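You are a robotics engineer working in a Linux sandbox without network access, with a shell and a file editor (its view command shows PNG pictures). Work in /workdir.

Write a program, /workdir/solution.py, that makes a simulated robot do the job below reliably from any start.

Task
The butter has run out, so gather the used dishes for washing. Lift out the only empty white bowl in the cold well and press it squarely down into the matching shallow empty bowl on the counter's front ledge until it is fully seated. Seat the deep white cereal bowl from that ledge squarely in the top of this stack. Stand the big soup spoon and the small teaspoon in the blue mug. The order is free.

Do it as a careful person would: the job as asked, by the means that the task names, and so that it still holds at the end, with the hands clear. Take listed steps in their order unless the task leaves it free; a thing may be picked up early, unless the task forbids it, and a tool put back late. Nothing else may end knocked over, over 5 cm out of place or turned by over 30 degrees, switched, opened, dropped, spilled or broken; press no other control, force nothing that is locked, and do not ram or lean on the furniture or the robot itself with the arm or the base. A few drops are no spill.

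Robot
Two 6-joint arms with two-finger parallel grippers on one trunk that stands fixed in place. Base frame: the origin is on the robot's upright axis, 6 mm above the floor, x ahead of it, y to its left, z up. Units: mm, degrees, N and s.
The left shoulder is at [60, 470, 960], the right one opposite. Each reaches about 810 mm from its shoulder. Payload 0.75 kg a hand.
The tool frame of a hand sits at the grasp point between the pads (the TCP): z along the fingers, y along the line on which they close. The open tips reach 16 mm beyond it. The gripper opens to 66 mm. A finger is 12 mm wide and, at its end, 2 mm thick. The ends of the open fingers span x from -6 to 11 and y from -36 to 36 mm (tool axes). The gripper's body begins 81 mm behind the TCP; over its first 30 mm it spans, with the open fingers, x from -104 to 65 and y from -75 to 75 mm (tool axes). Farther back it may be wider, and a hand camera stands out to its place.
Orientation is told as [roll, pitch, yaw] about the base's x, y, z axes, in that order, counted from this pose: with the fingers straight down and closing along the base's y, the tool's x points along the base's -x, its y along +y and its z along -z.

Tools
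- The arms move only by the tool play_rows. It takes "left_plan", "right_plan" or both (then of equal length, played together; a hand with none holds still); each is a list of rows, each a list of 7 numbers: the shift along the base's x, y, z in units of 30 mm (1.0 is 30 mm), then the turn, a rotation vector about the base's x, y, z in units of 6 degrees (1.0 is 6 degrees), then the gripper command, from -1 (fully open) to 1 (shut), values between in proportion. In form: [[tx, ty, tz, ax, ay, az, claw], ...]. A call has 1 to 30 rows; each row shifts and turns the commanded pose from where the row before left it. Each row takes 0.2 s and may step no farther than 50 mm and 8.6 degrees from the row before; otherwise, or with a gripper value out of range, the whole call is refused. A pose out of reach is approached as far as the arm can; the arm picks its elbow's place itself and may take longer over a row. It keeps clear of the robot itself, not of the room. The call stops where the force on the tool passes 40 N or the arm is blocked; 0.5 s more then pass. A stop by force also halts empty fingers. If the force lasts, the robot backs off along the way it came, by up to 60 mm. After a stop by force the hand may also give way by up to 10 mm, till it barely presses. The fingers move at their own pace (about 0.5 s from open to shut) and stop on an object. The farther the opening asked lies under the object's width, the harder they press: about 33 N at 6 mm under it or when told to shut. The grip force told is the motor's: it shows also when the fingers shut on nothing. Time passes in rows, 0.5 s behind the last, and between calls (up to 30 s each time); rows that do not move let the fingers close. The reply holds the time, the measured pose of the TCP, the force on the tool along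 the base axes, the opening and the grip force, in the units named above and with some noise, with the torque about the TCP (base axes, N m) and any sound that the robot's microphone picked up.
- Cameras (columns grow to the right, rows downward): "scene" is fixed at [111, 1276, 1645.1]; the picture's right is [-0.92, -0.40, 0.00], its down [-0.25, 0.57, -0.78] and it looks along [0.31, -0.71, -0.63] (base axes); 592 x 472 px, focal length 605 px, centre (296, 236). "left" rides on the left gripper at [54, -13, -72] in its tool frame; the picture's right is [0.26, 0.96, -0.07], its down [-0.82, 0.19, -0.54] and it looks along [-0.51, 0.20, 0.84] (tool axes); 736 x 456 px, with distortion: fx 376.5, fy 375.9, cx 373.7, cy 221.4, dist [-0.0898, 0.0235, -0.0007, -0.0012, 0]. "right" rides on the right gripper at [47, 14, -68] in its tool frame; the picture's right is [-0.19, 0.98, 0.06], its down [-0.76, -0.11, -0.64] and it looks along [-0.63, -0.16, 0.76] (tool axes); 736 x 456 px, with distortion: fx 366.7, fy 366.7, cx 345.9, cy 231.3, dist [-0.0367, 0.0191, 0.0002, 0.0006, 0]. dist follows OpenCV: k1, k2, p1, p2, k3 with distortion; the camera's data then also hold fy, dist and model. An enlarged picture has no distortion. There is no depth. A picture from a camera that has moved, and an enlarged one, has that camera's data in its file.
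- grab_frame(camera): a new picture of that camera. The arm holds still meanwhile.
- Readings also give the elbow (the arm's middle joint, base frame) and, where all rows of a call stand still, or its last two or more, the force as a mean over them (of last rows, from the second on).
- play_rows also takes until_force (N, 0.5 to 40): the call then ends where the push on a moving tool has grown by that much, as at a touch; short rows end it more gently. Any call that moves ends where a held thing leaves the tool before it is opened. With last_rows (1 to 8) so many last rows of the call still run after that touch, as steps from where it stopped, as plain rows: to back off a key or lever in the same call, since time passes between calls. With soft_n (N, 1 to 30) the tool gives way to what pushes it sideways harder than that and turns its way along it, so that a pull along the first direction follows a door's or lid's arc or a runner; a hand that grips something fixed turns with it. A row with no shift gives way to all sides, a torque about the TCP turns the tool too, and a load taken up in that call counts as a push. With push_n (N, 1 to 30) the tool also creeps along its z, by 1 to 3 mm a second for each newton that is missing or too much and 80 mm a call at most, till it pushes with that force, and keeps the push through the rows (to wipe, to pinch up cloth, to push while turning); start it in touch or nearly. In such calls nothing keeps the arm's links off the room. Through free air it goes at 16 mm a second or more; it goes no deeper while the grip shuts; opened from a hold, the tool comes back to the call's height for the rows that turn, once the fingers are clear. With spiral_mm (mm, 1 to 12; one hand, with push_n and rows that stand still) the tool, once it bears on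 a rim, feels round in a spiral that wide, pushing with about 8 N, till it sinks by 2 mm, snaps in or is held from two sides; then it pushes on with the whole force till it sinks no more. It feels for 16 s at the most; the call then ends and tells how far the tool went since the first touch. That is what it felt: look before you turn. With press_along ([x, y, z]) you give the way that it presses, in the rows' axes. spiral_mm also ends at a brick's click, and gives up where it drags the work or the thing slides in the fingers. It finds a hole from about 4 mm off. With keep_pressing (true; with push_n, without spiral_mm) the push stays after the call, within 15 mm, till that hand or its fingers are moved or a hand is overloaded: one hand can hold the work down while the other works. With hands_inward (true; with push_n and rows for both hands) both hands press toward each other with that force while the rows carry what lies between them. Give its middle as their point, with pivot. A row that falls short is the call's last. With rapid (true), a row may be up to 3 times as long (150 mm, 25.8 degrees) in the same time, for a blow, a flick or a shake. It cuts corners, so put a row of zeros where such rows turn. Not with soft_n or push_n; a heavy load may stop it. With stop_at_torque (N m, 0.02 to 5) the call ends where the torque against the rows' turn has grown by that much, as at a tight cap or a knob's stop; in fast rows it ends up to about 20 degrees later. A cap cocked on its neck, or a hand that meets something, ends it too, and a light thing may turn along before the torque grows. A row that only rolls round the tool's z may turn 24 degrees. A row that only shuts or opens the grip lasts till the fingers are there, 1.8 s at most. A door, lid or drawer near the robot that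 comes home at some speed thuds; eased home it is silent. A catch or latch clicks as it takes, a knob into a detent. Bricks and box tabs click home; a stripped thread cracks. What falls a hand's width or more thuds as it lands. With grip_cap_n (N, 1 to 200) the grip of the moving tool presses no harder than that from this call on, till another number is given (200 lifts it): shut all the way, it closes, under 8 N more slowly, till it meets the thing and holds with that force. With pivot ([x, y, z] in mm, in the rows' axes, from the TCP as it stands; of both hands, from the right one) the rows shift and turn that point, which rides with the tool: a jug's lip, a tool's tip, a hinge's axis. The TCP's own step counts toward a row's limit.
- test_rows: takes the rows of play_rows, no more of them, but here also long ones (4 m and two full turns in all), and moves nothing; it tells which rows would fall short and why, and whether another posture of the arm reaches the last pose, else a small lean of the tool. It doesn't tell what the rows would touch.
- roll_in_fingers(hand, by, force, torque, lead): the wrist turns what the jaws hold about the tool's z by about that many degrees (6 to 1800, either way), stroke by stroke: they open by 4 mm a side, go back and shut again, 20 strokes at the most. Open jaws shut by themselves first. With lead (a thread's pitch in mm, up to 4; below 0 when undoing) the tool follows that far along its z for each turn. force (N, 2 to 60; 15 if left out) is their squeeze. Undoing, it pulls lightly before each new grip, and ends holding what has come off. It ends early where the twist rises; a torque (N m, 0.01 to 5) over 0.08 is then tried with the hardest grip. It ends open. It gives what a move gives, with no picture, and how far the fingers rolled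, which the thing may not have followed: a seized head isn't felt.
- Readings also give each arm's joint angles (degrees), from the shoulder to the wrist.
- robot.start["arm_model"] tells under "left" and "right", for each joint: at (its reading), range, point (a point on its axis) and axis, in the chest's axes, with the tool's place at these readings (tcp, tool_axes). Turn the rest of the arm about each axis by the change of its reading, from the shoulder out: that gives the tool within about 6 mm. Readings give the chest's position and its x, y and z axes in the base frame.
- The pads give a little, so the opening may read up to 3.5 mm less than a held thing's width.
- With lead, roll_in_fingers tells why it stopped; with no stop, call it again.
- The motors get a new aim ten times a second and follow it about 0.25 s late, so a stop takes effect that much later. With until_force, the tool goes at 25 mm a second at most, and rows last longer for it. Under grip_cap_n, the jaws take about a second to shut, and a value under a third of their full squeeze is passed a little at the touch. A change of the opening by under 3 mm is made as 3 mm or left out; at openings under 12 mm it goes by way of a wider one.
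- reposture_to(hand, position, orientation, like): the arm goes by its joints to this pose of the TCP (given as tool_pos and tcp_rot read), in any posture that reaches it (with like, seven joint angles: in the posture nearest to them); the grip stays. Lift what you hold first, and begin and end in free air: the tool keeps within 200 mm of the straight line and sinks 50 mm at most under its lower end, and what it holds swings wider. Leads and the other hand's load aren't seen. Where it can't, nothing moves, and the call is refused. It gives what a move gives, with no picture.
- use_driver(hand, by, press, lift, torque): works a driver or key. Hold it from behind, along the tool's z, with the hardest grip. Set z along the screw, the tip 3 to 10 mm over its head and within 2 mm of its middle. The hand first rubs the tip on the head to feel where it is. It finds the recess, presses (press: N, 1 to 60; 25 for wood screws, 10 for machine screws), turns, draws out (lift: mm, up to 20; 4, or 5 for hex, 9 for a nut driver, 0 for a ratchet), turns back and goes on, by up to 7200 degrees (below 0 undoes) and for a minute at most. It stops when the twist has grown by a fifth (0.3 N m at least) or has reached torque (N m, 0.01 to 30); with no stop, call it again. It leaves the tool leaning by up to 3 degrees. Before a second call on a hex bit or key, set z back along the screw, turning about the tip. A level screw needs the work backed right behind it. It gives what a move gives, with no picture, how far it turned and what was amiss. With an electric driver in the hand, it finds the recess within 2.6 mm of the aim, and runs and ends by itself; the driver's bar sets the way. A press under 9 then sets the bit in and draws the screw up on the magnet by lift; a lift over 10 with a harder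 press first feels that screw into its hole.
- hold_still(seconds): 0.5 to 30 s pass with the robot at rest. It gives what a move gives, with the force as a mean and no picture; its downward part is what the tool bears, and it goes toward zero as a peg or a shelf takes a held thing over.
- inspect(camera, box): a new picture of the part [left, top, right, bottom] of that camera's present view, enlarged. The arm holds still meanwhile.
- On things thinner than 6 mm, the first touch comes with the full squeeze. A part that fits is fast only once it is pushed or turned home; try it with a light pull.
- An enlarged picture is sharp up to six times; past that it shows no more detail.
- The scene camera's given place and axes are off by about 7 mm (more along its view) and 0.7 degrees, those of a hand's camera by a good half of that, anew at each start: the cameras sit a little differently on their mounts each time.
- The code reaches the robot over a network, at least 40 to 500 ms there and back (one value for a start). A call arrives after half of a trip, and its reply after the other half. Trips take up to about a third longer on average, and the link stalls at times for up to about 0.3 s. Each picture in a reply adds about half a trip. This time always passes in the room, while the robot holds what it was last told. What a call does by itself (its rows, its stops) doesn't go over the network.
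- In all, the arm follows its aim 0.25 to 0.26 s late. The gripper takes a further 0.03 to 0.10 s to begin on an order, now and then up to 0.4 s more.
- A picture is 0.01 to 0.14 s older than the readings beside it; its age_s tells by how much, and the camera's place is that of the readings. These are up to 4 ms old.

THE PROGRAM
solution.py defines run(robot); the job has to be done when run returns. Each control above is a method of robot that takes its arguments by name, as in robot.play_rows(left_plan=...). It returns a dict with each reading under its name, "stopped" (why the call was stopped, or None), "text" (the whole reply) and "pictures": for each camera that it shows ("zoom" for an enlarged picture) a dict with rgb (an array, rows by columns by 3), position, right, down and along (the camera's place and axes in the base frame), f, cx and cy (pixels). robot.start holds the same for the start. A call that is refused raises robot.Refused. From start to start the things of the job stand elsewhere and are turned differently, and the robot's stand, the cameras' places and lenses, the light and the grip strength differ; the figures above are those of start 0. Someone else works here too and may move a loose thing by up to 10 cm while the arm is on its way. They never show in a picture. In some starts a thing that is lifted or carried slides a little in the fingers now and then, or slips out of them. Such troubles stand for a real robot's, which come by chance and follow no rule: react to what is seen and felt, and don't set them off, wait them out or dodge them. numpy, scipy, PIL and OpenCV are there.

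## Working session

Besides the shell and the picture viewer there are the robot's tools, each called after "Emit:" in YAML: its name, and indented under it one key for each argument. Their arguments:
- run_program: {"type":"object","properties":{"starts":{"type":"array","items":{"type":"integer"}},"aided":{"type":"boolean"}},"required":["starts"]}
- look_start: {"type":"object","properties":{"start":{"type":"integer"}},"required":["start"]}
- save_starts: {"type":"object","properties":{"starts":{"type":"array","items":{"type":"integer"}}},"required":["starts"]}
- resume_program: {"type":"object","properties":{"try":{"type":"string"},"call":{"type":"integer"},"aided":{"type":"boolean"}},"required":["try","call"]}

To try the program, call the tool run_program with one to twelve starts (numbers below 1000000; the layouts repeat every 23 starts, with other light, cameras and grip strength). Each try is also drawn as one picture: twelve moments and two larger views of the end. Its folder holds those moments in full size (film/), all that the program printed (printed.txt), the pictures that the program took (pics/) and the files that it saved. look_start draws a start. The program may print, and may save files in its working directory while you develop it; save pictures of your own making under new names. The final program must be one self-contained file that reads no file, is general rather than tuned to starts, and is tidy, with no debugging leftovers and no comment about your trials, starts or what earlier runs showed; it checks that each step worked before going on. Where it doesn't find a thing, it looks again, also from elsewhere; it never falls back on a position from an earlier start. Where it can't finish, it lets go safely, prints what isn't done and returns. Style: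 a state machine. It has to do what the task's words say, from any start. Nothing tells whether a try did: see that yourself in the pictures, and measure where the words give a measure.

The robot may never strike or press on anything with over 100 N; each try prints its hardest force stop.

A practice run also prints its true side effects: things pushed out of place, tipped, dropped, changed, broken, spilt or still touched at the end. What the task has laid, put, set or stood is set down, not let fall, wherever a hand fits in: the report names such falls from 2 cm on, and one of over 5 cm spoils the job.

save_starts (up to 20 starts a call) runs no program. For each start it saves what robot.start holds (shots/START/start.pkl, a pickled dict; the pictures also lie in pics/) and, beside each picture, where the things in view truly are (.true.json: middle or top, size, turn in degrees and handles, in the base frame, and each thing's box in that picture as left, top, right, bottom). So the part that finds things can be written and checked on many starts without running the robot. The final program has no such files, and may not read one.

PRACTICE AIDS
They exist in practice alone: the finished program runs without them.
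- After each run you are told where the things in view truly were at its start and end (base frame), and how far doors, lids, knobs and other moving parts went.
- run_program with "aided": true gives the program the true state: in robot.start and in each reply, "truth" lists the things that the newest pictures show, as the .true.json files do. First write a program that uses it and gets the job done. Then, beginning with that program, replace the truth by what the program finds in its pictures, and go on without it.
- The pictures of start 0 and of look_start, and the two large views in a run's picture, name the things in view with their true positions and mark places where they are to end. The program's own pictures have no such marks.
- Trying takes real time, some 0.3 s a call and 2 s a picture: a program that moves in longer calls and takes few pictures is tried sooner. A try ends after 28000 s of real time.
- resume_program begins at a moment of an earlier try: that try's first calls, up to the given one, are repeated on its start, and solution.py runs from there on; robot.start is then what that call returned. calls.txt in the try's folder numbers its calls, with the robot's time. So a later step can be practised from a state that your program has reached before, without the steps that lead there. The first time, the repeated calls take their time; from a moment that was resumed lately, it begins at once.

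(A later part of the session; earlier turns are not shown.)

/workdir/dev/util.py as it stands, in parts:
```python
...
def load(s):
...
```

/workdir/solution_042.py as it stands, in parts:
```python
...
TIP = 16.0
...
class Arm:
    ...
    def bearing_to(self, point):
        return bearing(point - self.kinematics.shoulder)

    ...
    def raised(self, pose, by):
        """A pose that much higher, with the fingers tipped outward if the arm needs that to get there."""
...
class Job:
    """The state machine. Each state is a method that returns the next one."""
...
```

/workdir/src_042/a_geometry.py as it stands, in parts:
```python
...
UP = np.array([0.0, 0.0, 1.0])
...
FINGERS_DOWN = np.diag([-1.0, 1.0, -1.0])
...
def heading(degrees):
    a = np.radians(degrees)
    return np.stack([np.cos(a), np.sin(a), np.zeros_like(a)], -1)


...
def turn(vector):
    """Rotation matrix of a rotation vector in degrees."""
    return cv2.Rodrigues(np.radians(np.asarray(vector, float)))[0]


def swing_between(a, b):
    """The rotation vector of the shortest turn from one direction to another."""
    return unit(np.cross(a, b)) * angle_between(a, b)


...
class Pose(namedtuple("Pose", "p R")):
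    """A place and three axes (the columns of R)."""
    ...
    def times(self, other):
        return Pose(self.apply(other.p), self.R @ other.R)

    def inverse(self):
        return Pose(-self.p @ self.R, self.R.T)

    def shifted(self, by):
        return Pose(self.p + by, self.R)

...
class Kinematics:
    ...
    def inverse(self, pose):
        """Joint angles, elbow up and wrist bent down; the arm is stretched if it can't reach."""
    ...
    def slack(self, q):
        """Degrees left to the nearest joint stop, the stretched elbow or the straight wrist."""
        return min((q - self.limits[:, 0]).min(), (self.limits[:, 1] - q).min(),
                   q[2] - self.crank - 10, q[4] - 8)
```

```bash
cd /workdir && cat > dev/s128.py <<'EOF'
import sys,pickle,json
sys.path.insert(0,'/workdir')
from solution_042 import *
from PIL import Image
np.set_printoptions(precision=1,suppress=True)
class R:
    start=pickle.load(open('/workdir/shots/128/start.pkl','rb'))
    class Refused(Exception): pass
    def inspect(s,**k):
        d=json.load(open('/workdir/runs/042_start128/pics/122_zoom.json'))
        d['rgb']=np.array(Image.open('/workdir/runs/042_start128/pics/122_zoom.png').convert('RGB'))
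        return {'pictures':{'zoom':d}}
print(json.load(open('/workdir/runs/042_start128/pics/122_zoom.json')))
print({k:v for k,v in R.start.items() if 'tool_pos' in k})
job=Job(R()); room=job.room; job.arm=arm=room.arms['left']
print(room.survey.counter, {s:a.kinematics.shoulder for s,a in room.arms.items()})
p=np.array([446,131,982.])
tips = Pose(np.array([2.5, 0, TIP]), FINGERS_DOWN)
for b in range(-180,180,15):
    point=p+73*heading(b)
    lean = arm.raised(Pose(point, turn([0, 0, arm.bearing_to(point)]) @ FINGERS_DOWN), 110).R
    lean = turn(1.3 * swing_between(-UP, lean[:, 2]))
    print(b,[round(arm.slack(*[Pose(point, lean @ turn([0, 0, yaw])).times(tips.inverse()).shifted(UP*by) for by in (0,30,60)])) for yaw in (b,b+180)],end='; ')
EOF
python dev/s128.py; grep -n "def slack" -B22 -A10 src/a_geometry.py
```

```text
{'position': [857.7, -262.7, 1646.4], 'right': [0.5092, 0.8606, 0.0], 'down': [0.6777, -0.401, -0.6164], 'along': [-0.5305, 0.3139, -0.7875], 'f': 1585.7, 'cx': 44.5, 'cy': 307.4, 'age_s': 0.031}
{'left_tool_pos': [307.3, 178.1, 1112.4], 'right_tool_pos': [278.6, -81.7, 1111.3]}
900.0 {'left': array([ 60. , 470. , 959.9]), 'right': array([  60. , -470. ,  959.9])}
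-180 [29, 28]; -165 [26, 26]; -150 [23, 23]; -135 [25, 26]; -120 [32, 32]; -105 [33, 35]; -90 [-10, -10]; -75 [-10, -10]; -60 [-10, -10]; -45 [-10, -10]; -30 [-10, -10]; -15 [-10, -10]; 0 [-10, -10]; 15 [35, 36]; 30 [32, 33]; 45 [26, 26]; 60 [25, 25]; 75 [25, 24]; 90 [28, 27]; 105 [29, 29]; 120 [17, 30]; 135 [-1, 31]; 150 [8, 30]; 165 [26, 30]; 144-        return Pose(wrist + R[:, 2] * self.hand, R), elbow, wrist
145-
146-    def forward(self, q):
147-        return self.chain(q)[0]
148-
149-    def inverse(self, pose):
150-        """Joint angles, elbow up and wrist bent down; the arm is stretched if it can't reach."""
151-        wrist = pose.p - pose.R[:, 2] * self.hand - self.shoulder
152-        span = norm(wrist)
153-
154-        def corner(near, far):
155-            cosine = (near ** 2 + span ** 2 - far ** 2) / (2 * near * span)
156-            return np.degrees(np.arccos(np.clip(cosine, -1, 1)))
157-
158-        waist, rise = bearing(wrist), 90 - angle_between(wrist, UP)
159-        shoulder = 90 - rise - corner(self.upper, self.fore) - self.crank
160-        dip = corner(self.fore, self.upper) - rise
161-        M = (turn([0, 0, waist]) @ turn([0, dip, 0])).T @ pose.R @ self.FLANGE.T
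162-        hand = np.degrees([np.arctan2(M[1, 0], -M[2, 0]), np.arccos(np.clip(M[0, 0], -1, 1)),
163-                           np.arctan2(M[0, 1], M[0, 2])])
164-        return np.array([waist, shoulder, 90 + dip - shoulder, *hand])
165-
166:    def slack(self, q):
167-        """Degrees left to the nearest joint stop, the stretched elbow or the straight wrist."""
168-        return min((q - self.limits[:, 0]).min(), (self.limits[:, 1] - q).min(),
169-                   q[2] - self.crank - 10, q[4] - 8)
170-
171-
```

```bash
cd /workdir && md5sum solution.py solution_042.py && wc -l src/*.py && diff -rq src src_042; cat build.sh; cat dev/s128.py
```

```text
1b641756cd0b374a1f1d49dbf0510d30  solution.py
1b641756cd0b374a1f1d49dbf0510d30  solution_042.py
   171 src/a_geometry.py
   145 src/b_pictures.py
   178 src/c_vessels.py
   147 src/d_spoons.py
   198 src/e_world.py
   273 src/f_arm.py
   443 src/g_room.py
   202 src/h_plans.py
   347 src/i_job.py
   128 src/z_dev.py
  2232 total
#!/bin/bash
cd /workdir; if [ "$1" = final ]; then cat src/[a-y]_*.py > solution.py; else cat src/[a-z]_*.py > solution.py; fi; python -m pyflakes solution.py 2>/dev/null || python -m py_compile solution.py; wc -l solution.py
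import sys,pickle,json
sys.path.insert(0,'/workdir')
from solution_042 import *
from PIL import Image
np.set_printoptions(precision=1,suppress=True)
class R:
    start=pickle.load(open('/workdir/shots/128/start.pkl','rb'))
    class Refused(Exception): pass
    def inspect(s,**k):
        d=json.load(open('/workdir/runs/042_start128/pics/122_zoom.json'))
        d['rgb']=np.array(Image.open('/workdir/runs/042_start128/pics/122_zoom.png').convert('RGB'))
        return {'pictures':{'zoom':d}}
print(json.load(open('/workdir/runs/042_start128/pics/122_zoom.json')))
print({k:v for k,v in R.start.items() if 'tool_pos' in k})
job=Job(R()); room=job.room; job.arm=arm=room.arms['left']
print(room.survey.counter, {s:a.kinematics.shoulder for s,a in room.arms.items()})
p=np.array([446,131,982.])
tips = Pose(np.array([2.5, 0, TIP]), FINGERS_DOWN)
for b in range(-180,180,15):
    point=p+73*heading(b)
    lean = arm.raised(Pose(point, turn([0, 0, arm.bearing_to(point)]) @ FINGERS_DOWN), 110).R
    lean = turn(1.3 * swing_between(-UP, lean[:, 2]))
    print(b,[round(arm.slack(*[Pose(point, lean @ turn([0, 0, yaw])).times(tips.inverse()).shifted(UP*by) for by in (0,30,60)])) for yaw in (b,b+180)],end='; ')
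```

```bash
cd /workdir && cat src/i_job.py
```

```text
# ------------------------------------------------------------------ the job

class Job:
    """The state machine. Each state is a method that returns the next one."""

    MOST_SETBACKS = 8
    LEVEL = 2.0  # a tilt that isn't worth correcting
    SQUARE = 3.5  # the most that a seated bowl may tilt

    def __init__(self, robot):
        self.room = room = Room(robot)
        self.troubles = (Setback, robot.Refused)
        self.todo = {room: self.look_round, room.butter: self.find_bowl, room.cereal: self.find_bowl,
                     **{spoon: self.find_spoon for spoon in room.spoons}}
        self.setbacks = dict.fromkeys(self.todo, 0)
        self.doubted, self.fallbacks = [], []
        self.item = self.arm = self.grasp = self.held = self.place = self.missing_at = None

    def run(self):
        state = self.choose
        while state:
            try:
                state = state()
            except self.troubles as trouble:
                print(f"Setback: {trouble}")
                state, self.missing_at = self.recover, getattr(trouble, "place", None)

    def choose(self):
        """Goes on with the first thing that is left to do and not given up."""
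        room = self.room
        for item, state in self.todo.items():
            waits = room in self.todo or (item is room.cereal and room.stack is room.base)
            if self.setbacks[item] < self.MOST_SETBACKS and (item is room or not waits):
                self.item, self.missing_at = item, self.missing_at if item is self.item else None
                return state
        return self.finish

    def done(self):
        del self.todo[self.item]
        return self.choose

    def doubt(self, place):
        """Turns back for a fresh look at the thing in work, unless one has already shown it in this place."""
        if all(norm(place - other) > 8 for other in self.doubted):
            self.doubted.append(place)
            raise Setback(f"the {self.item.name} is not seen where it was")

    def pick_up(self, points, heights, carry):
        """Shuts the fingers on the thing that these points lie on, lifts it and goes on to `carry`."""
        self.arm.grip(0)
        self.arm.load = self.held.apply(points)
        self.fallbacks = [carry, carry, self.put_back, self.put_down, self.finish]
        self.arm.lift(heights)
        return carry

    def look_round(self):
        self.room.map_out()
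        return self.done

    def find_bowl(self):
        """Looks where a bowl stands, and chooses the arm and the grasp."""
        room, bowl = self.room, self.item
        if not bowl.known:
            return self.find_fallen_bowl
        self.arm = arm = room.use(room.nearest_arm(bowl.rim, room.stack.rim))
        room.locate(bowl, arm)
        self.grasp = bowl_grasp(arm, bowl)
        if self.grasp.clearance < -5:
            raise Setback(f"the {bowl.name} can't be reached")
        return self.take_bowl

    def find_fallen_bowl(self):
        """Looks where a bowl has got to that has left the hand, and whether it has knocked the stack askew."""
        room, bowl = self.room, self.item
        lost = bowl.rim if self.missing_at is None else self.missing_at
        if not room.seek_fallen(bowl, lost):
            if norm(level(lost - room.stack.rim)) > 1.6 * bowl.shape.radius:
                raise Setback(f"the {bowl.name} is not found", lost)
            return self.count_in_stack
        if room.stack is not room.base and room.top_of_stack(self.arm).tilt > self.SQUARE:
            self.todo = {room.stack: self.square_bowl, **self.todo}
        return self.choose

    def take_bowl(self):
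        """Pinches the wall of a bowl, if a last look shows it still in its place."""
        room, arm, bowl, grasp = self.room, self.arm, self.item, self.grasp
        arm.opening = RIM_GAP
        arm.travel(arm.raised(grasp.pose, 150), 20)
        if not arm.lower(grasp.pose, (110, 75, 45)):
            raise Setback(f"the way down to the {bowl.name} is blocked")
        if not (room.stands_still(bowl, room.zoom(bowl.rim, 130)) or room.stands_still(bowl, room.shoot(arm.side))):
            self.doubt(bowl.rim)
        arm.lower(grasp.pose, (20, 6, 0))
        arm.ease_down(grasp.pose.p[2] + 3)
        if arm.pose.p[2] > grasp.pose.p[2] + 8:
            raise Setback(f"the fingers don't get over the {bowl.name}'s rim")
        self.held = grasp.held.shifted(arm.pose.local(grasp.pose.p) * [1, 0, 1])
        bowl.known = False
        return self.pick_up(bowl.shape.skin, (25, 60, 120, 190) if bowl.height < 0 else (25, 50), self.carry_bowl)

    def carry_bowl(self):
        """Brings a bowl over the stack, and looks how it hangs and where the stack is."""
        room, arm, bowl = self.room, self.arm, self.item
        for _ in range(4):
            seat = room.stack.rim + UP * bowl.shape.nesting
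            self.place = placing_pose(room, arm, self.held, all_round(seat), room.stack, 80)
            tool = self.place.times(self.held.inverse())
            if not self.wedged:
                arm.travel(arm.raised(tool, 110), 20)
            if self.wedged:
                return self.regrip_bowl
            arm.lower(tool, (80, 62))
            held, seen = room.held_bowl(arm, bowl.shape, self.held)
            if held:
                self.held, arm.load = held, held.apply(bowl.shape.skin)
            if not seen:
                room.find_again(room.stack, arm)
            if norm(level(room.stack.rim - seat)) < 15:
                return self.nest_bowl
        raise Setback(f"the {room.stack.name} doesn't stand still")

    @property
    def wedged(self):
        """Whether a bowl has swung down in the fingers, so that its wall holds them far apart."""
        return self.arm.gap > self.item.shape.bite / 2

    def regrip_bowl(self):
        """Squeezes a bowl that has swung down. If that doesn't right it, it goes back to be taken anew."""
        arm = self.arm
        arm.grip(0)
        if not self.wedged:
            return self.carry_bowl
        arm.load = arm.pose.local(arm.pose.times(self.held).apply(self.item.shape.skin) - UP * 40)
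        return self.put_back

    def nest_bowl(self):
        """Lowers a bowl into the stack, as level as the arm can hold it, and lets go."""
        room, arm, bowl = self.room, self.arm, self.item
        seat = room.stack.rim + UP * bowl.shape.nesting
        hanging = Pose(seat, arm.pose.R @ self.held.R)
        places = (hanging.towards(Pose(seat, self.place.R), share) for share in (1, 0.7, 0.4))
        place = next((p for p in places if handiest(room, arm, self.held, [p], room.stack, 20, 0)[1]), hanging)
        tool = place.times(self.held.inverse()).shifted(UP * max(16 - bowl.shape.nesting, 1))
        above = arm.pose.apply(self.held.p)[2] - seat[2]
        if not arm.lower(tool, [height for height in (45, 30, 18) if height < above] + [10]):
            raise Setback(f"the {bowl.name} doesn't go into the stack")
        arm.lower(tool, (4, 0))
        arm.let_go(10, 50)
        arm.lift((50,))
        return self.count_in_stack

    def count_in_stack(self):
        self.room.add_to_stack(self.item)
        self.todo[self.item] = self.square_bowl
        return self.square_bowl

    def square_bowl(self):
        """Eases down the high side of a bowl that sits askew."""
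        room, bowl = self.room, self.item
        for share in (1, 0.7, 0.7):
            pose = room.top_of_stack(self.arm)
            if pose.tilt < self.LEVEL:
                break
            high = unit(np.cross(np.cross(pose.R[:, 2], UP), pose.R[:, 2])) * (bowl.shape.radius - 2)
            with self.fingers_over(pose.p + high, bearing(high) + np.array([0, 180])) as tool:
                self.arm.ease_down(tool.p[2] - share * high[2])
        return self.press_bowl

    def press_bowl(self):
        """Presses on the floor of a bowl, then checks that it is down in its seat and level."""
        room, arm, bowl = self.room, self.arm, self.item
        with self.fingers_over(bowl.rim - UP * bowl.shape.depth, range(0, 360, 10)) as tool:
            arm.press(18, 3)
            above_seat = arm.pose.p[2] - tool.p[2]
        if abs(above_seat) > 7:
            raise Setback(f"the {bowl.name} is not felt at the depth of its seat")
        if room.top_of_stack(arm).tilt > self.SQUARE:
            raise Setback(f"the {bowl.name} sits askew")
        return self.done

    @contextlib.contextmanager
    def fingers_over(self, point, yaws):
        """Holds the shut fingers just over a point of the stack; gives the tool's pose with them on it."""
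        room, arm = self.room, self.arm
        tips = Pose(np.array([2.5, 0, TIP]), FINGERS_DOWN)
        lean = arm.raised(Pose(point, turn([0, 0, arm.bearing_to(point)]) @ FINGERS_DOWN), 110).R
        lean = turn(1.3 * swing_between(-UP, lean[:, 2]))
        places = [Pose(point, lean @ turn([0, 0, yaw])) for yaw in yaws]
        tool = placing_pose(room, arm, tips, places, room.stack, 60).times(tips.inverse())
        clear = max(room.stack.rim[2] - point[2], 0) + 45
        arm.opening = 0
        arm.travel(arm.raised(tool, clear), 20)
        arm.lower(tool, (25, 12))
        yield tool
        arm.lift((30, clear))

    def find_spoon(self):
        """Looks where a spoon lies, and chooses the arm and the grasp."""
        room, spoon, near = self.room, self.item, self.missing_at
        spoon.backdrop = spoon.backdrop or room.mug_picture()
        if near is not None and norm(level(near - room.mug.rim)) < MUG_BORE:
            self.place = standing_poses(spoon.shape, room.mug, ways=[unit(level(self.arm.pose.p - near))])[0]
            return self.count_in_mug
        if not spoon.pose and not room.seek_spoons(spoon, near):
            if not spoon.hunches:
                raise Setback(f"the {spoon.name} is not found")
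            spoon.pose = top_rated(spoon.hunches)
        arm = room.nearest_arm(spoon.pose.p)
        with contextlib.suppress(Setback):
            arm = spoon_plan(room, spoon)[0]
        self.arm = room.use(arm)
        room.locate_spoon(spoon, arm)
        taker, self.grasp, self.place = spoon_plan(room, spoon, arm)
        if taker is not arm:
            raise Setback(f"the {spoon.name} lies better for the other arm")
        return self.take_spoon

    def take_spoon(self):
        """Pinches the handle of a spoon, if a last look shows it still in its place."""
        room, arm, spoon, self.held = self.room, self.arm, self.item, self.grasp.held
        arm.opening = HANDLE_GAP
        arm.travel(arm.raised(self.grasp.pose, 110), 20)
        if not arm.lower(self.grasp.pose, (75, 45)):
            raise Setback(f"the way down to the {spoon.name} is blocked")
        if not room.sight_handle(spoon, room.shoot(arm.side)):
            self.doubt(spoon.pose.p)
        arm.lower(spoon.pose.times(self.held.inverse()), (25, 12, 6))
        arm.press(3, 1.6)
        spoon.pose = None
        return self.pick_up(spoon.shape.outline[::3], (20, 45), self.shift_spoon if self.place else self.view_spoon)

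    def shift_spoon(self):
        """Lays a spoon where an arm can pinch it the right way for the mug."""
        arm, tool = self.arm, self.place.times(self.held.inverse())
        arm.travel(arm.raised(tool, 45), 20)
        arm.set_down(tool)
        self.item.pose, self.missing_at = self.place, None
        self.setbacks[self.item] += 0.5
        return self.choose

    def view_spoon(self):
        """Turns a spoon head down near the mug, and looks how it hangs in the fingers."""
        room, arm, shape, held = self.room, self.arm, self.item.shape, self.grasp.held
        tool = pose_in_mug(room, arm, shape, held).times(held.inverse())
        poses = showing_poses(room, arm, arm.raised(tool, OVER_MUG + 60))
        pictures, tools = [], []
        for pose in poses:
            arm.travel(pose, 20)
            pictures.append(room.zoom((poses[0].p + poses[1].p) / 2 - UP * 25, 150))
            tools.append(arm.pose)
        self.held = hanging_spoon(pictures, tools, shape, held) or held
        arm.load = self.held.apply(shape.outline[::3])
        return self.carry_spoon

    def carry_spoon(self):
        """Brings a spoon over the mug, and looks where the mug is."""
        room, arm, spoon, mug = self.room, self.arm, self.item, self.room.mug
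        for _ in range(4):
            rim = mug.rim
            self.place = pose_in_mug(room, arm, spoon.shape, self.held)
            tool = self.place.times(self.held.inverse())
            if clear_of_rim(tool, mug).p[2] > tool.p[2] + 20:
                raise Setback(f"the {spoon.name} is held too near its head to reach the mug's floor")
            arm.travel(arm.raised(tool, OVER_MUG + 60), 20)
            arm.lower(tool, (OVER_MUG + 25, OVER_MUG + 5))
            if not room.observe(room.zoom(rim + UP * 30, 170), [mug]):
                room.find_again(mug, arm)
            self.place = self.place.shifted(mug.rim - rim)
            if norm(mug.rim - rim) < 10:
                return self.stand_spoon
        raise Setback("the mug doesn't stand still")

    def stand_spoon(self):
        """Lowers a spoon into the mug, working it past one that is already there."""
        room, arm, spoon = self.room, self.arm, self.item
        if not arm.lower(self.place.times(self.held.inverse()), (MUG_DEPTH + 8, 78, 60)):
            raise Setback(f"the {spoon.name} doesn't go into the mug")
        rim = room.mug.rim
        room.observe(room.zoom(rim, 170), [room.mug])
        if norm(room.mug.rim - rim) > 15:
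            raise Setback("the mug has been moved")
        free, ahead = room.free_side_of_mug(), unit(level(self.place.R[:, 2]))
        onward = ahead if free @ ahead > -0.3 else -0.7 * ahead
        for step, near_enough in ((0, 12), (7, 16), (14, 25), (-14, 25), (14, 42)):
            self.place = standing_poses(spoon.shape, room.mug, 8 * free + step * onward, ways=[-ahead])[0]
            tool = clear_of_rim(self.place.times(self.held.inverse()), room.mug)
            arm.lower(tool, (40, 24, 11, 4, 0))
            if arm.pose.p[2] - tool.p[2] < near_enough:
                break
        else:
            raise Setback(f"the {spoon.name} doesn't get down to the mug's floor")
        arm.let_go(16, 60, 20)
        arm.lift((50,))
        return self.count_in_mug

    def count_in_mug(self):
        self.item.pose, self.item.in_mug = self.place, True
        self.todo[self.item] = self.check_spoon
        return self.check_spoon

    def check_spoon(self):
        """Makes sure that a spoon stands in the mug: it is seen there, or else nowhere on the ledge."""
        room, spoon = self.room, self.item
        if room.sight_in_mug(spoon):
            return self.done
        room.locate(room.mug, room.use(self.arm))
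        lying = Spoon(spoon.name, spoon.shape)
        if room.seek_spoons(lying, room.mug.rim):
            spoon.pose, spoon.in_mug, self.todo[spoon] = lying.pose, False, self.find_spoon
            raise Setback(f"the {spoon.name} has missed the mug")
        print(f"The {spoon.name} is not clearly seen in the mug, but lies nowhere else.")
        return self.done

    def recover(self):
        """Gets the hand clear. If it still holds something, it tries twice more and then puts it back."""
        self.setbacks[self.item] += 1
        arm = self.arm
        if arm and len(arm.load):
            self.missing_at = arm.pose.apply(self.held.p)
        with contextlib.suppress(*self.troubles):
            while arm and arm.lowest < self.room.survey.counter + 105 and arm.lift((50,)) > 10:
                pass
        return self.fallbacks.pop(0) if arm and len(arm.load) else self.choose

    def put_back(self):
        arm, tool = self.arm, self.grasp.pose
        arm.travel(arm.raised(tool, 45 if tool.p[2] > self.room.survey.counter else 190), 20)
        arm.set_down(tool)
        self.missing_at = tool.p
        return self.recover

    def put_down(self):
        arm = self.arm
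        arm.set_down(arm.pose.shifted(UP * (self.room.survey.counter - arm.lowest)))
        return self.recover

    def finish(self):
        for arm in self.room.arms.values():
            with contextlib.suppress(*self.troubles):
                self.room.park(arm)
        left = [item.name for item in self.todo if item is not self.room]
        print("Not done: " + ", ".join(left) if left else "All done.")


def run(robot):
    """Does the job, and prints whether all of it is done."""
    Job(robot).run()
```

```bash
cd /workdir && cat src/f_arm.py src/h_plans.py
```

```text
# ------------------------------------------------------------------ one arm

FULL_GAP = 66.0
TIP = 16.0
NO_LOAD = np.zeros((0, 3))


class Setback(Exception):
    """A step did not work out. If a thing has gone missing, `place` is where it was last."""

    def __init__(self, why, place=None):
        super().__init__(why)
        self.place = place


def balls(xs, ys, zs, radius):
    return [[*point, radius] for point in itertools.product(xs, ys, zs)]


def placed(some_balls, pose):
    return np.column_stack([pose.apply(some_balls[:, :3]), some_balls[:, 3]])


# Balls (x, y, z, radius) that fill the gripper without its fingers: rail, plate, motor and bracket.
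GRIPPER = np.array(balls([-6, 6], np.linspace(-65, 65, 9), [-87], 13) + balls([-25, 25], [-15, 15], [-95], 9)
                   + balls([-28, -3], [0], [-114], 21) + balls([-58], [0], [-122], 16)
                   + balls([-97], [-10, 10], [-112], 17) + balls([-78], [-10, 10], [-120], 16))
# The same for the link behind it, which does not roll with the tool.
WRIST = np.array(balls([0], [-14, 14], [-150, -175, -200], 20) + balls([-24], [0], [-150], 21))


class Arm:
    """Moves one arm between true poses. `obstacles(side)` gives what is in its way, by name."""

    def __init__(self, robot, side, survey, obstacles):
        self.robot, self.side, self.survey, self.obstacles = robot, side, survey, obstacles
        self.kinematics = survey.kinematics[side]
        self.opening = FULL_GAP
        self.lead = np.zeros(6)  # which way each motor is pulling against its friction, from -1 to 1
        self.load = NO_LOAD  # points all over what the fingers hold, in the tool frame
        self.read(robot.start)
        lens = Picture(robot.start["pictures"][side], side, self.told, self.told_joints, FULL_GAP)
        self.mount = self.told.inverse().times(lens.told)
        self.gripper = np.vstack([GRIPPER, [*self.mount.apply([0, 0, -9]), 13]])

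    def read(self, reply):
        turned = Rotation.from_euler("xyz", reply[f"{self.side}_tcp_rot"], degrees=True).as_matrix()
        self.told = Pose(np.array(reply[f"{self.side}_tool_pos"], float), turned @ FINGERS_DOWN)
        self.told_joints = self.kinematics.joints(reply[f"{self.side}_joint angles"])
        self.force = np.array(reply[f"{self.side}_force"], float)
        self.gap = reply[f"{self.side}_finger_gap"]

    @property
    def pose(self):
        return self.survey.correction(self.side, self.told_joints).times(self.told)

    @property
    def lowest(self):
        """The height of the lowest point of the fingertips and their load."""
        return self.pose.apply([UP * TIP, *self.load])[:, 2].min()

    def joints_at(self, pose):
        """The joint readings at which the tool truly has this pose."""
        errors = self.survey.value
        return self.kinematics.inverse(pose.shifted(-errors[self.side, "shoulder"])) - errors[self.side, "joints"]

    def pose_at(self, joints):
        return self.survey.correction(self.side, joints).times(self.kinematics.forward(joints))

    def slack(self, *poses):
        return min(self.kinematics.slack(self.joints_at(pose)) for pose in poses)

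    def bearing_to(self, point):
        return bearing(point - self.kinematics.shoulder)

    def distance_to(self, point):
        return norm(level(point - self.kinematics.shoulder))

    def body(self, pose):
        """Balls that fill the gripper, the wrist and the forearm."""
        _, elbow, wrist = self.kinematics.chain(self.kinematics.inverse(pose))
        hinge = unit(np.cross(wrist - elbow, pose.R[:, 2]))
        frame = Pose(pose.p, np.column_stack([np.cross(hinge, pose.R[:, 2]), hinge, pose.R[:, 2]]))
        forearm = np.column_stack([np.linspace(elbow, wrist, 13)[:-1], np.full(12, 27)])
        return np.vstack([placed(self.gripper, pose), placed(WRIST, frame), forearm])

    def clearance(self, poses, obstacles, gap=None, touching=()):
        """Least distance to the obstacles, for each pose. Fingers and load may meet those in `touching`."""
        fingers = finger_sections(self.gap if gap is None else gap, 7).reshape(-1, 3)
        held = np.pad(np.vstack([fingers, self.load]), ((0, 0), (0, 1)))
        parts = np.array([np.vstack([placed(held, pose), self.body(pose)]) for pose in poses])
        least = np.full(len(poses), np.inf)
        for name, thing in obstacles.items():
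            gaps = thing.distance(parts[..., :3]) - parts[..., 3]
            least = np.minimum(least, gaps[:, len(held) if name in touching else 0:].min(1))
        return least

    def aim(self, joints):
        """The pose to command so that the soft joints come to rest at these readings."""
        reach = self.distance_to(self.kinematics.chain(joints)[2]) / 600
        sag = np.array([0, 2.0 * reach - 0.3, 0.3, 0, 0, 0])
        friction = np.array([0.12, 0.4 + 0.6 * reach, 0.3, 0.2, 0.2, 0.2])
        return self.kinematics.forward(joints + self.lead * friction - sag)

    def send(self, steps, **options):
        """Plays rows of shifts and turns. Returns why it stopped, or None."""
        rows = [[*map(float, np.divide(step, [30, 30, 30, 6, 6, 6])), 1 - 2 * self.opening / FULL_GAP]
                for step in steps]
        for first in range(0, len(rows), 30):
            reply = self.robot.play_rows(**{f"{self.side}_plan": rows[first:first + 30]}, **options)
            self.read(reply)
            if reply["stopped"]:
                self.lead = np.array([0, 1, 1, 0, 0, 0])
            if len(self.load) and self.gap < 0.8:
                lost, self.load = self.pose.apply(self.load), NO_LOAD
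                raise Setback(f"the {self.side} hand has lost its hold", lost[lost[:, 2].argmin()])
            if reply["stopped"]:
                return reply["stopped"]
        return None

    def play(self, poses, rest=0, **options):
        """Goes through these poses, then stands for `rest` rows. Returns why it stopped, or None."""
        steps, joints = [], self.kinematics.inverse(self.told)
        before = self.aim(joints)
        for wanted in map(self.joints_at, poses):
            self.lead = np.clip(self.lead + (wanted - joints) / 0.3, -1, 1)
            pose = self.aim(wanted)
            shift, spin = pose.p - before.p, turn_vector(pose.R @ before.R.T)
            count = int(max(norm(shift) / 45, norm(spin) / 8, abs(wanted[2] - joints[2]) / 7)) + 1
            steps += [np.append(shift, spin) / count] * count
            joints, before = wanted, pose
        return self.send(steps + [np.zeros(6)] * rest, **options)

    def grip(self, opening):
        self.opening = opening
        self.play([], rest=3)

    def line(self, goal, step):
        """Goes straight to a pose, by `step` a row. Returns why it stopped, or None."""
        start = self.pose
        count = int(max(norm(goal.p - start.p), 4 * norm(turn_vector(goal.R @ start.R.T))) / step) + 1
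        return self.play([start.towards(goal, (k + 1) / count) for k in range(count)])

    def lower(self, goal, heights):
        """Comes down over a pose in stages. If something holds the tool up, it eases off and returns False."""
        for height in heights:
            pushed = 0
            for _ in range(2):
                stopped = self.line(self.raised(goal, height), 20)
                short = self.pose.p[2] - goal.p[2] - height
                if short < 0.1 * height + 5:
                    break
                pushed = 0 if stopped else pushed + short
            else:
                self.send([[0, 0, pushed / 4, 0, 0, 0]] * 4)
                return False
        return True

    def ease_down(self, height):
        """Sinks to a height in steps too short to overshoot it, unless something bears the tool before."""
        for _ in range(int(self.pose.p[2] - height + 25) // 2):
            if self.pose.p[2] > height + 1:
                self.send([[0, 0, -2, 0, 0, 0]])

    def press(self, force, seconds):
        """Creeps straight down until the tool bears on something with that force."""
        return self.play([], rest=round(seconds / 0.2), push_n=force, press_along=[0, 0, -1])

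    def hop(self):
        """Bends a stretched elbow by an upward and a downward stroke, which leave the tool a little higher.

        If it bends while the shoulder rises, their frictions add up to a force reading that stops the arm.
        """
        joints = self.told_joints
        if joints[2] < self.kinematics.crank + 45:
            up = [(-0.6, -1)] + [(-1.7, -0.4)] * 5 + [(-1, -0.1), (-0.5, 0.2)]
            down = [(0.5, 1)] + [(0.35, 3.5)] * 4
            self.play([self.pose_at(joints + [0, shoulder, elbow, 0, -elbow, 0])
                       for shoulder, elbow in np.cumsum(up + down, 0)])

    def lift(self, heights):
        """Rises in stages. Returns how far it got."""
        start = self.pose
        for height in heights:
            for _ in range(4):
                if self.pose.p[2] > start.p[2] + height - 8 or not self.line(self.raised(start, height), 12):
                    break
                self.hop()
        return self.pose.p[2] - start.p[2]

    def let_go(self, wider, back, up=0):
        """Opens the fingers a little and draws them back along themselves."""
        self.load = NO_LOAD
        self.grip(min(self.gap + wider, FULL_GAP))
        self.line(self.pose.shifted(UP * up - self.pose.R[:, 2] * back), 6)

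    def set_down(self, goal):
        """Lowers the load from right over a pose until something bears it, and lets go."""
        self.lower(goal, [*np.arange(25, self.pose.p[2] - goal.p[2] - 10, 30)[::-1], 12, 6])
        self.press(3, 1.6)
        self.let_go(16, 40)

    def route(self, goal, margin):
        """Poses on the lowest way to goal that keeps `margin` from things, or None."""
        start, obstacles = self.pose, self.obstacles(self.side)
        first, last = self.joints_at(start), self.joints_at(goal)
        count = int(max(np.abs(last - first).max() / 6, norm(goal.p - start.p) / 22)) + 2
        shares = np.linspace(0, 1, count)
        swing = [self.pose_at(first + share * (last - first)) for share in shares]
        straight = [Pose(start.p + share * (goal.p - start.p), pose.R) for share, pose in zip(shares, swing)]
        at_ends = np.minimum(self.clearance([start, goal], obstacles) - 5, margin)
        for lift, way in itertools.product((0, 20, 45, 75, 110, 160, 220), (straight, swing)):
            ramp = np.arange(0, lift, 20)
            poses = ([self.raised(start, by) for by in ramp] + [self.raised(pose, lift) for pose in way]
                     + [self.raised(goal, by) for by in ramp[::-1]])
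            joints = np.array([self.joints_at(pose) for pose in poses])
            gained = 3 * (len(ramp) + np.arange(count))
            across = np.clip(np.minimum(at_ends[0] + gained, at_ends[1] + gained[::-1]), 5, margin)
            wanted = np.concatenate([np.full(len(ramp), at_ends[0]), across, np.full(len(ramp), at_ends[1])])
            if (self.slack(*poses) > min(self.slack(start, goal), 3) - 2
                    and np.abs(np.diff(joints, axis=0)).max() < 25
                    and (self.clearance(poses, obstacles) >= wanted).all()):
                return poses[1:]
        return None

    def raised(self, pose, by):
        """A pose that much higher, with the fingers tipped outward if the arm needs that to get there."""
        across, wanted = heading(self.bearing_to(pose.p) - 90), min(self.slack(pose), 3)
        for tip in range(0, 50, 2):
            higher = Pose(pose.p + UP * by, turn(across * tip) @ pose.R)
            if self.slack(higher) >= wanted - 1e-6:
                break
        return higher

    def aside(self, sight):
        """A pose near the present one in which the arm and its load are out of a line of sight."""
        pose, obstacles = self.pose, self.obstacles(self.side)
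        inward = -heading(self.bearing_to(pose.p))
        poses = [swung(self.raised(pose.shifted(inward * back), up), self.kinematics.shoulder, UP * swing)
                 for back, up, swing in itertools.product((0, 60, 120), (20, 70), range(-24, 25, 6))]
        poses = [p for p in poses if self.slack(p) > 3 and self.clearance([p], obstacles)[0] > 20]
        return max(poses + [pose], key=lambda p: min(self.clearance([p], {"": sight})[0], 110) - norm(p.p - pose.p) / 9)

    def view_of(self, target, distance, yaw=0.0, outward=10.0, leftward=0.0, margin=45.0):
        """The safe pose nearest to the one asked for that has target in the clear part of the picture."""
        obstacles, facing = self.obstacles(self.side), turn([0, 0, self.bearing_to(target)])
        above_fingers = FINGERS_DOWN @ self.mount.R @ [0, -0.25, 1]
        aim = turn(swing_between(above_fingers, -UP)) @ FINGERS_DOWN
        changes = np.array(list(itertools.product((0, -35, 35, 70, 120), (0, -25, 25, -50, 50, -90, 90),
                                                  range(-30, 51, 10), (0, -15, 15))))
        for change in changes[np.argsort(norm(changes / [40, 25, 10, 15]))]:
            far, spin, out, left = change + [distance, yaw, outward, leftward]
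            sight = facing @ turn([left, -out, 0])
            R = sight @ turn([0, 0, spin]) @ aim
            pose = Pose(target + sight[:, 2] * far - R @ self.mount.p, R)
            if self.slack(pose) > 7 and self.clearance([pose], obstacles)[0] > margin:
                return pose
        raise Setback(f"the {self.side} camera can't be brought over there")

    def travel(self, goal, margin=30.0):
        """Goes round things to a pose. The joints' friction alone can stop it, so it goes on while it gains."""
        stops = []
        while len(stops) < 12 and sum(norm(stop - self.pose.p) < 6 for stop in stops) < 3:
            poses = self.route(goal, margin) or self.route(goal, margin / 2)
            if not poses:
                raise Setback(f"no clear way for the {self.side} arm")
            if not self.play(poses, rest=1) and norm(self.pose.p - goal.p) < 35:
                return
            stops.append(self.pose.p)
            self.hop()
        raise Setback(f"the {self.side} arm is stopped on its way")


# ------------------------------------------------------------------ choosing grasps

RIM_GAP, HANDLE_GAP = 40.0, 34.0
HANDLE_SHARE = 0.29  # where a spoon is pinched, as a share of its length from the handle's end
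MUG_DEPTH, MUG_BORE = 88.0, 35.0
OVER_MUG = MUG_DEPTH + 22

# `pose` is the tool's; `held` is the thing's pose in the tool frame once the fingers have squared it up.
Grasp = namedtuple("Grasp", "score clearance pose held")


def rim_pinch(dish, flip, azimuth, steeper, pitch, skew):
    """The tool's pose to pinch a bowl's wall, and how it then holds the bowl.

    The pads are `steeper` than the wall and `skew` to the rim, and the fingers are pitched in their plane.
    """
    out, around = heading(azimuth), heading(azimuth + 90)
    wall = turn(around * dish.shape.slant)
    closing = flip * wall @ out
    fingers = turn(closing * pitch) @ wall @ -UP
    square = np.column_stack([np.cross(closing, fingers), closing, fingers])
    R = turn(wall @ UP * skew) @ turn(-around * steeper) @ square
    lip = out * (dish.shape.radius - 2)
    past = dish.shape.bite / np.cos(np.radians(pitch)) ** 0.5 - TIP
    return dish.pose.times(Pose(lip + R[:, 2] * past, R)), Pose(lip + fingers * past, square).inverse()


def bowl_grasp(arm, dish):
    """The best way for this arm to pinch a bowl: clear of things, and as square to the wall as can be."""
    obstacles = arm.obstacles(arm.side)

    def rated(flip, angles):
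        pose, held = rim_pinch(dish, flip, *angles)
        slack = arm.slack(pose)
        if slack < 0.5:
            return Grasp(-1000 - arm.distance_to(pose.apply([0, 0, -200])), -1000, pose, held)
        clearance = arm.clearance([pose, arm.raised(pose, 50)], obstacles, RIM_GAP, [dish.name, "food"]).min()
        score = 30 * np.tanh(clearance / 16) + min(clearance, 0) + min(slack, 12) / 4
        return Grasp(score - np.abs(angles) @ [0, 0.25, 0.1, 0.2], clearance, pose, held)

    seeds = [(flip, np.array(angles, float)) for flip, *angles in itertools.product(
        (1, -1), range(0, 360, 15), (0, 25), range(-45, 46, 15), (0,))]
    seeds.sort(key=lambda seed: -rated(*seed).score)
    chance, results = np.random.default_rng(0), []
    for flip, angles in seeds[:5]:
        best = rated(flip, angles)
        for spread in np.geomspace(9, 1, 220):
            tried = np.clip(angles + chance.normal(0, spread, 4), [-720, -10, -50, -25], [720, 45, 50, 25])
            grasp = rated(flip, tried)
            if grasp.score > best.score:
                best, angles = grasp, tried
        results.append(best)
    return max(results, key=lambda grasp: grasp.score)


def handiest(room, arm, held, places, dish, above, least=3.0):
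    """Of these poses for a held thing in a dish, the best to come down to from `above` higher, with its score.

    It is the better, the less the arm hides the dish from the scene camera.
    """
    obstacles, sight, best = room.obstacles(arm.side), {"sight": room.sight_line(dish.rim)}, (-np.inf, None)
    touching = [dish.name, "counter", *(spoon.name for spoon in room.spoons if spoon.in_mug and dish is room.mug)]
    for place in places:
        pose = place.times(held.inverse())
        way = [pose.shifted(UP * by) for by in (0, above / 2, above)]
        slack = arm.slack(*way)
        clearance = arm.clearance(way, obstacles, 20, touching).min() if slack > least else 0
        if clearance > 4:
            score = (min(clearance, 30) + min(slack, 25) - np.abs(arm.joints_at(pose) - arm.told_joints).max() / 15
                     + min(arm.clearance(way[1:], sight, 20, sight).min() - 45, 0) / 4)
            best = max(best, (score, place), key=lambda entry: entry[0])
    return best


def placing_pose(room, arm, held, places, dish, above):
    place = handiest(room, arm, held, places, dish, above)[1]
    if not place:
        raise Setback(f"the {arm.side} arm has no room at the {dish.name}")
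    return place


def all_round(point):
    return [Pose(point, turn([0, 0, yaw])) for yaw in range(0, 360, 10)]


def handle_pinch(shape, flip, pitch, roll, share):
    """The tool's pose in a lying spoon's frame: tips on the counter, fingers pitched towards the head."""
    fingers, closing = turn([roll, 0, 0]) @ turn([0, -pitch, 0]) @ -UP, turn([roll, 0, 0]) @ [0, flip, 0]
    R = np.column_stack([np.cross(closing, fingers), closing, fingers])
    heel = [FINGER[0, 2] if flip * pitch > 0 else FINGER[0, 1], 0, TIP]
    return Pose(np.array([(share - 0.5) * shape.length, 0, 0]) - R @ heel, R)


def standing_poses(shape, mug, aside=ZERO, gap=6.0, ways=AROUND[::4]):
    """Poses of a spoon on the mug's floor, `aside` from its middle, with its back `gap` from the rim."""
    poses = []
    for way in ways:
        lean = np.degrees(np.arctan2(MUG_BORE - gap - aside @ way - shape.tip[2], MUG_DEPTH))
        R = turn([0, 0, bearing(-way)]) @ turn([0, 90 - lean, 0])
        poses.append(Pose(mug.rim - UP * MUG_DEPTH + aside - R @ shape.tip, R))
    return poses


def pose_in_mug(room, arm, shape, held):
    """The pose in which to stand a held spoon: as clear of the rim and of the other spoon as the arm can reach."""
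    for aside, gap in ((8, 6), (6, 2), (0, 0)):
        places = standing_poses(shape, room.mug, aside * room.free_side_of_mug(), gap)
        place = handiest(room, arm, held, places, room.mug, OVER_MUG)[1]
        if place:
            return place
    raise Setback(f"the {arm.side} arm has no room at the mug")


def showing_poses(room, arm, tool):
    """Two poses near this one in which the scene camera sees a hanging spoon from beside the hand."""
    sight, inward = unit(level(tool.p - room.scene.pose.p)), -heading(arm.bearing_to(tool.p))
    across, obstacles, rated = unit(inward - sight * (inward @ sight)), room.obstacles(arm.side), [(-1, [tool, tool])]
    for yaw, back in itertools.product(range(-90, 91, 10), (0, 50, 100)):
        pose = swung(tool, tool.p, UP * yaw).shifted(inward * back)
        poses = [pose.shifted(55 * across), pose]
        slack = arm.slack(*poses)
        if slack > 5 and arm.clearance(poses, obstacles).min() > 20:
            side_on = min(abs(pose.R[:, 1] @ sight), 0.85)
            rated.append((side_on - abs(yaw) / 300 - back / 1000 + min(slack, 20) / 150, poses))
    return top_rated(rated)


def clear_of_rim(tool, mug):
    """The tool's pose, raised if its fingers would come down on the mug's rim."""
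    points = tool.apply(finger_sections(20, 60).reshape(-1, 3)) - mug.rim
    over_wall = np.abs(norm(level(points)) - (MUG.radius + MUG_BORE) / 2) < 6
    return tool.shifted(UP * np.max(3 - points[over_wall, 2], initial=0))


def standing_pinches(room, arm, shape):
    """The pinches with which an arm can stand a spoon in the mug, each with its merit."""
    pinches = []
    for flip, pitch in itertools.product((1, -1), (34, 28, 20, 10, 1)):
        pinch = handle_pinch(shape, flip, pitch, 0, HANDLE_SHARE - 0.04 * (pitch < 15))
        score, place = handiest(room, arm, pinch.inverse(), standing_poses(shape, room.mug), room.mug, OVER_MUG, 13)
        if place:
            pinches.append((pinch, score / 2 - abs(pitch - 26) / 3))
    return pinches


def shifting_pinches(shape):
    """The pinches that are good enough to lay a spoon elsewhere, each with its merit."""
    return [(handle_pinch(shape, flip, pitch, roll, share), -abs(roll) / 2 - abs(pitch) / 8 - 20 * abs(share - 0.45))
            for flip, pitch, roll, share in itertools.product(
                (1, -1), range(-39, 42, 10), (0, -10, 10, -20, 20, -32, 32), (0.55, 0.42, 0.3, 0.12))
            if HANDLE_GAP / 2 * np.sin(np.radians(abs(roll))) < shape.handle_point(share * shape.length)[2] - 1]


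def spoon_grasp(arm, pose, pinches, obstacles, least):
    """The best of these pinches for a spoon lying in this pose that keeps `least` from things, or None."""
    grasps = []
    for pinch, merit in pinches:
        tool = pose.times(pinch)
        slack = arm.slack(tool)
        if slack > 4:
            clearance = arm.clearance([tool, arm.raised(tool, 45)], obstacles, HANDLE_GAP, ["counter"]).min()
            if clearance > least:
                score = merit + 25 * np.tanh(clearance / 15) + min(slack, 12)
                grasps.append(Grasp(score, clearance, tool, pinch.inverse()))
    return max(grasps, key=lambda grasp: grasp.score, default=None)


def free_spots(room, spoon):
    """Yields poses in which a spoon would lie clear of all else on the ledge, the nearest first."""
    things = [thing for name, thing in room.things().items() if name != spoon.name]
    spots = [Pose(point, turn([0, 0, yaw]) @ spoon.pose.R) for yaw in range(-150, 181, 30)
             for point in plane_grid(room.on_counter(room.mug.rim), 320, 40).reshape(-1, 3)]
    for spot in sorted(spots, key=lambda s: norm(s.p - spoon.pose.p) + angle_between(s.R[:, 0], spoon.pose.R[:, 0])):
        outline = spot.apply(spoon.shape.outline[::4])
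        depth = -room.counter.beyond_edge(outline)
        if (30 < depth.min() and depth.max() < room.counter.LEDGE_DEPTH - 30
                and all(thing.distance(outline).min() > 30 for thing in things)):
            yield spot


def spoon_plan(room, spoon, present=None):
    """Which arm takes a spoon and how, and where it lays it if it can't go to the mug at once."""
    arms = list(room.arms.values())
    obstacles = {name: thing for name, thing in room.obstacles().items() if name != spoon.name}
    pinches = {arm: standing_pinches(room, arm, spoon.shape) for arm in arms}

    def ranked(grasps):
        return sorted(((arm, grasp) for arm, grasp in zip(arms, grasps) if grasp),
                      key=lambda pair: -pair[1].score - 12 * (pair[0] in room.calibrated) - 60 * (pair[0] is present))

    for arm, grasp in ranked(spoon_grasp(arm, spoon.pose, pinches[arm], obstacles, 12) for arm in arms):
        return arm, grasp, None
    rough = shifting_pinches(spoon.shape)
    for arm, grasp in ranked(spoon_grasp(arm, spoon.pose, rough, obstacles, 2) for arm in arms):
        for spot in free_spots(room, spoon):
            if (spoon_grasp(arm, spot, [(grasp.held.inverse(), 0)], obstacles, 15)
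                    and any(all(spoon_grasp(taker, spot.shifted(off), pinches[taker], obstacles, 15)
                                for off in 15 * AROUND[::30]) for taker in {arm, *room.calibrated})):
                return arm, grasp, spot
    raise Setback(f"the {spoon.name} can't be taken where it lies")
```

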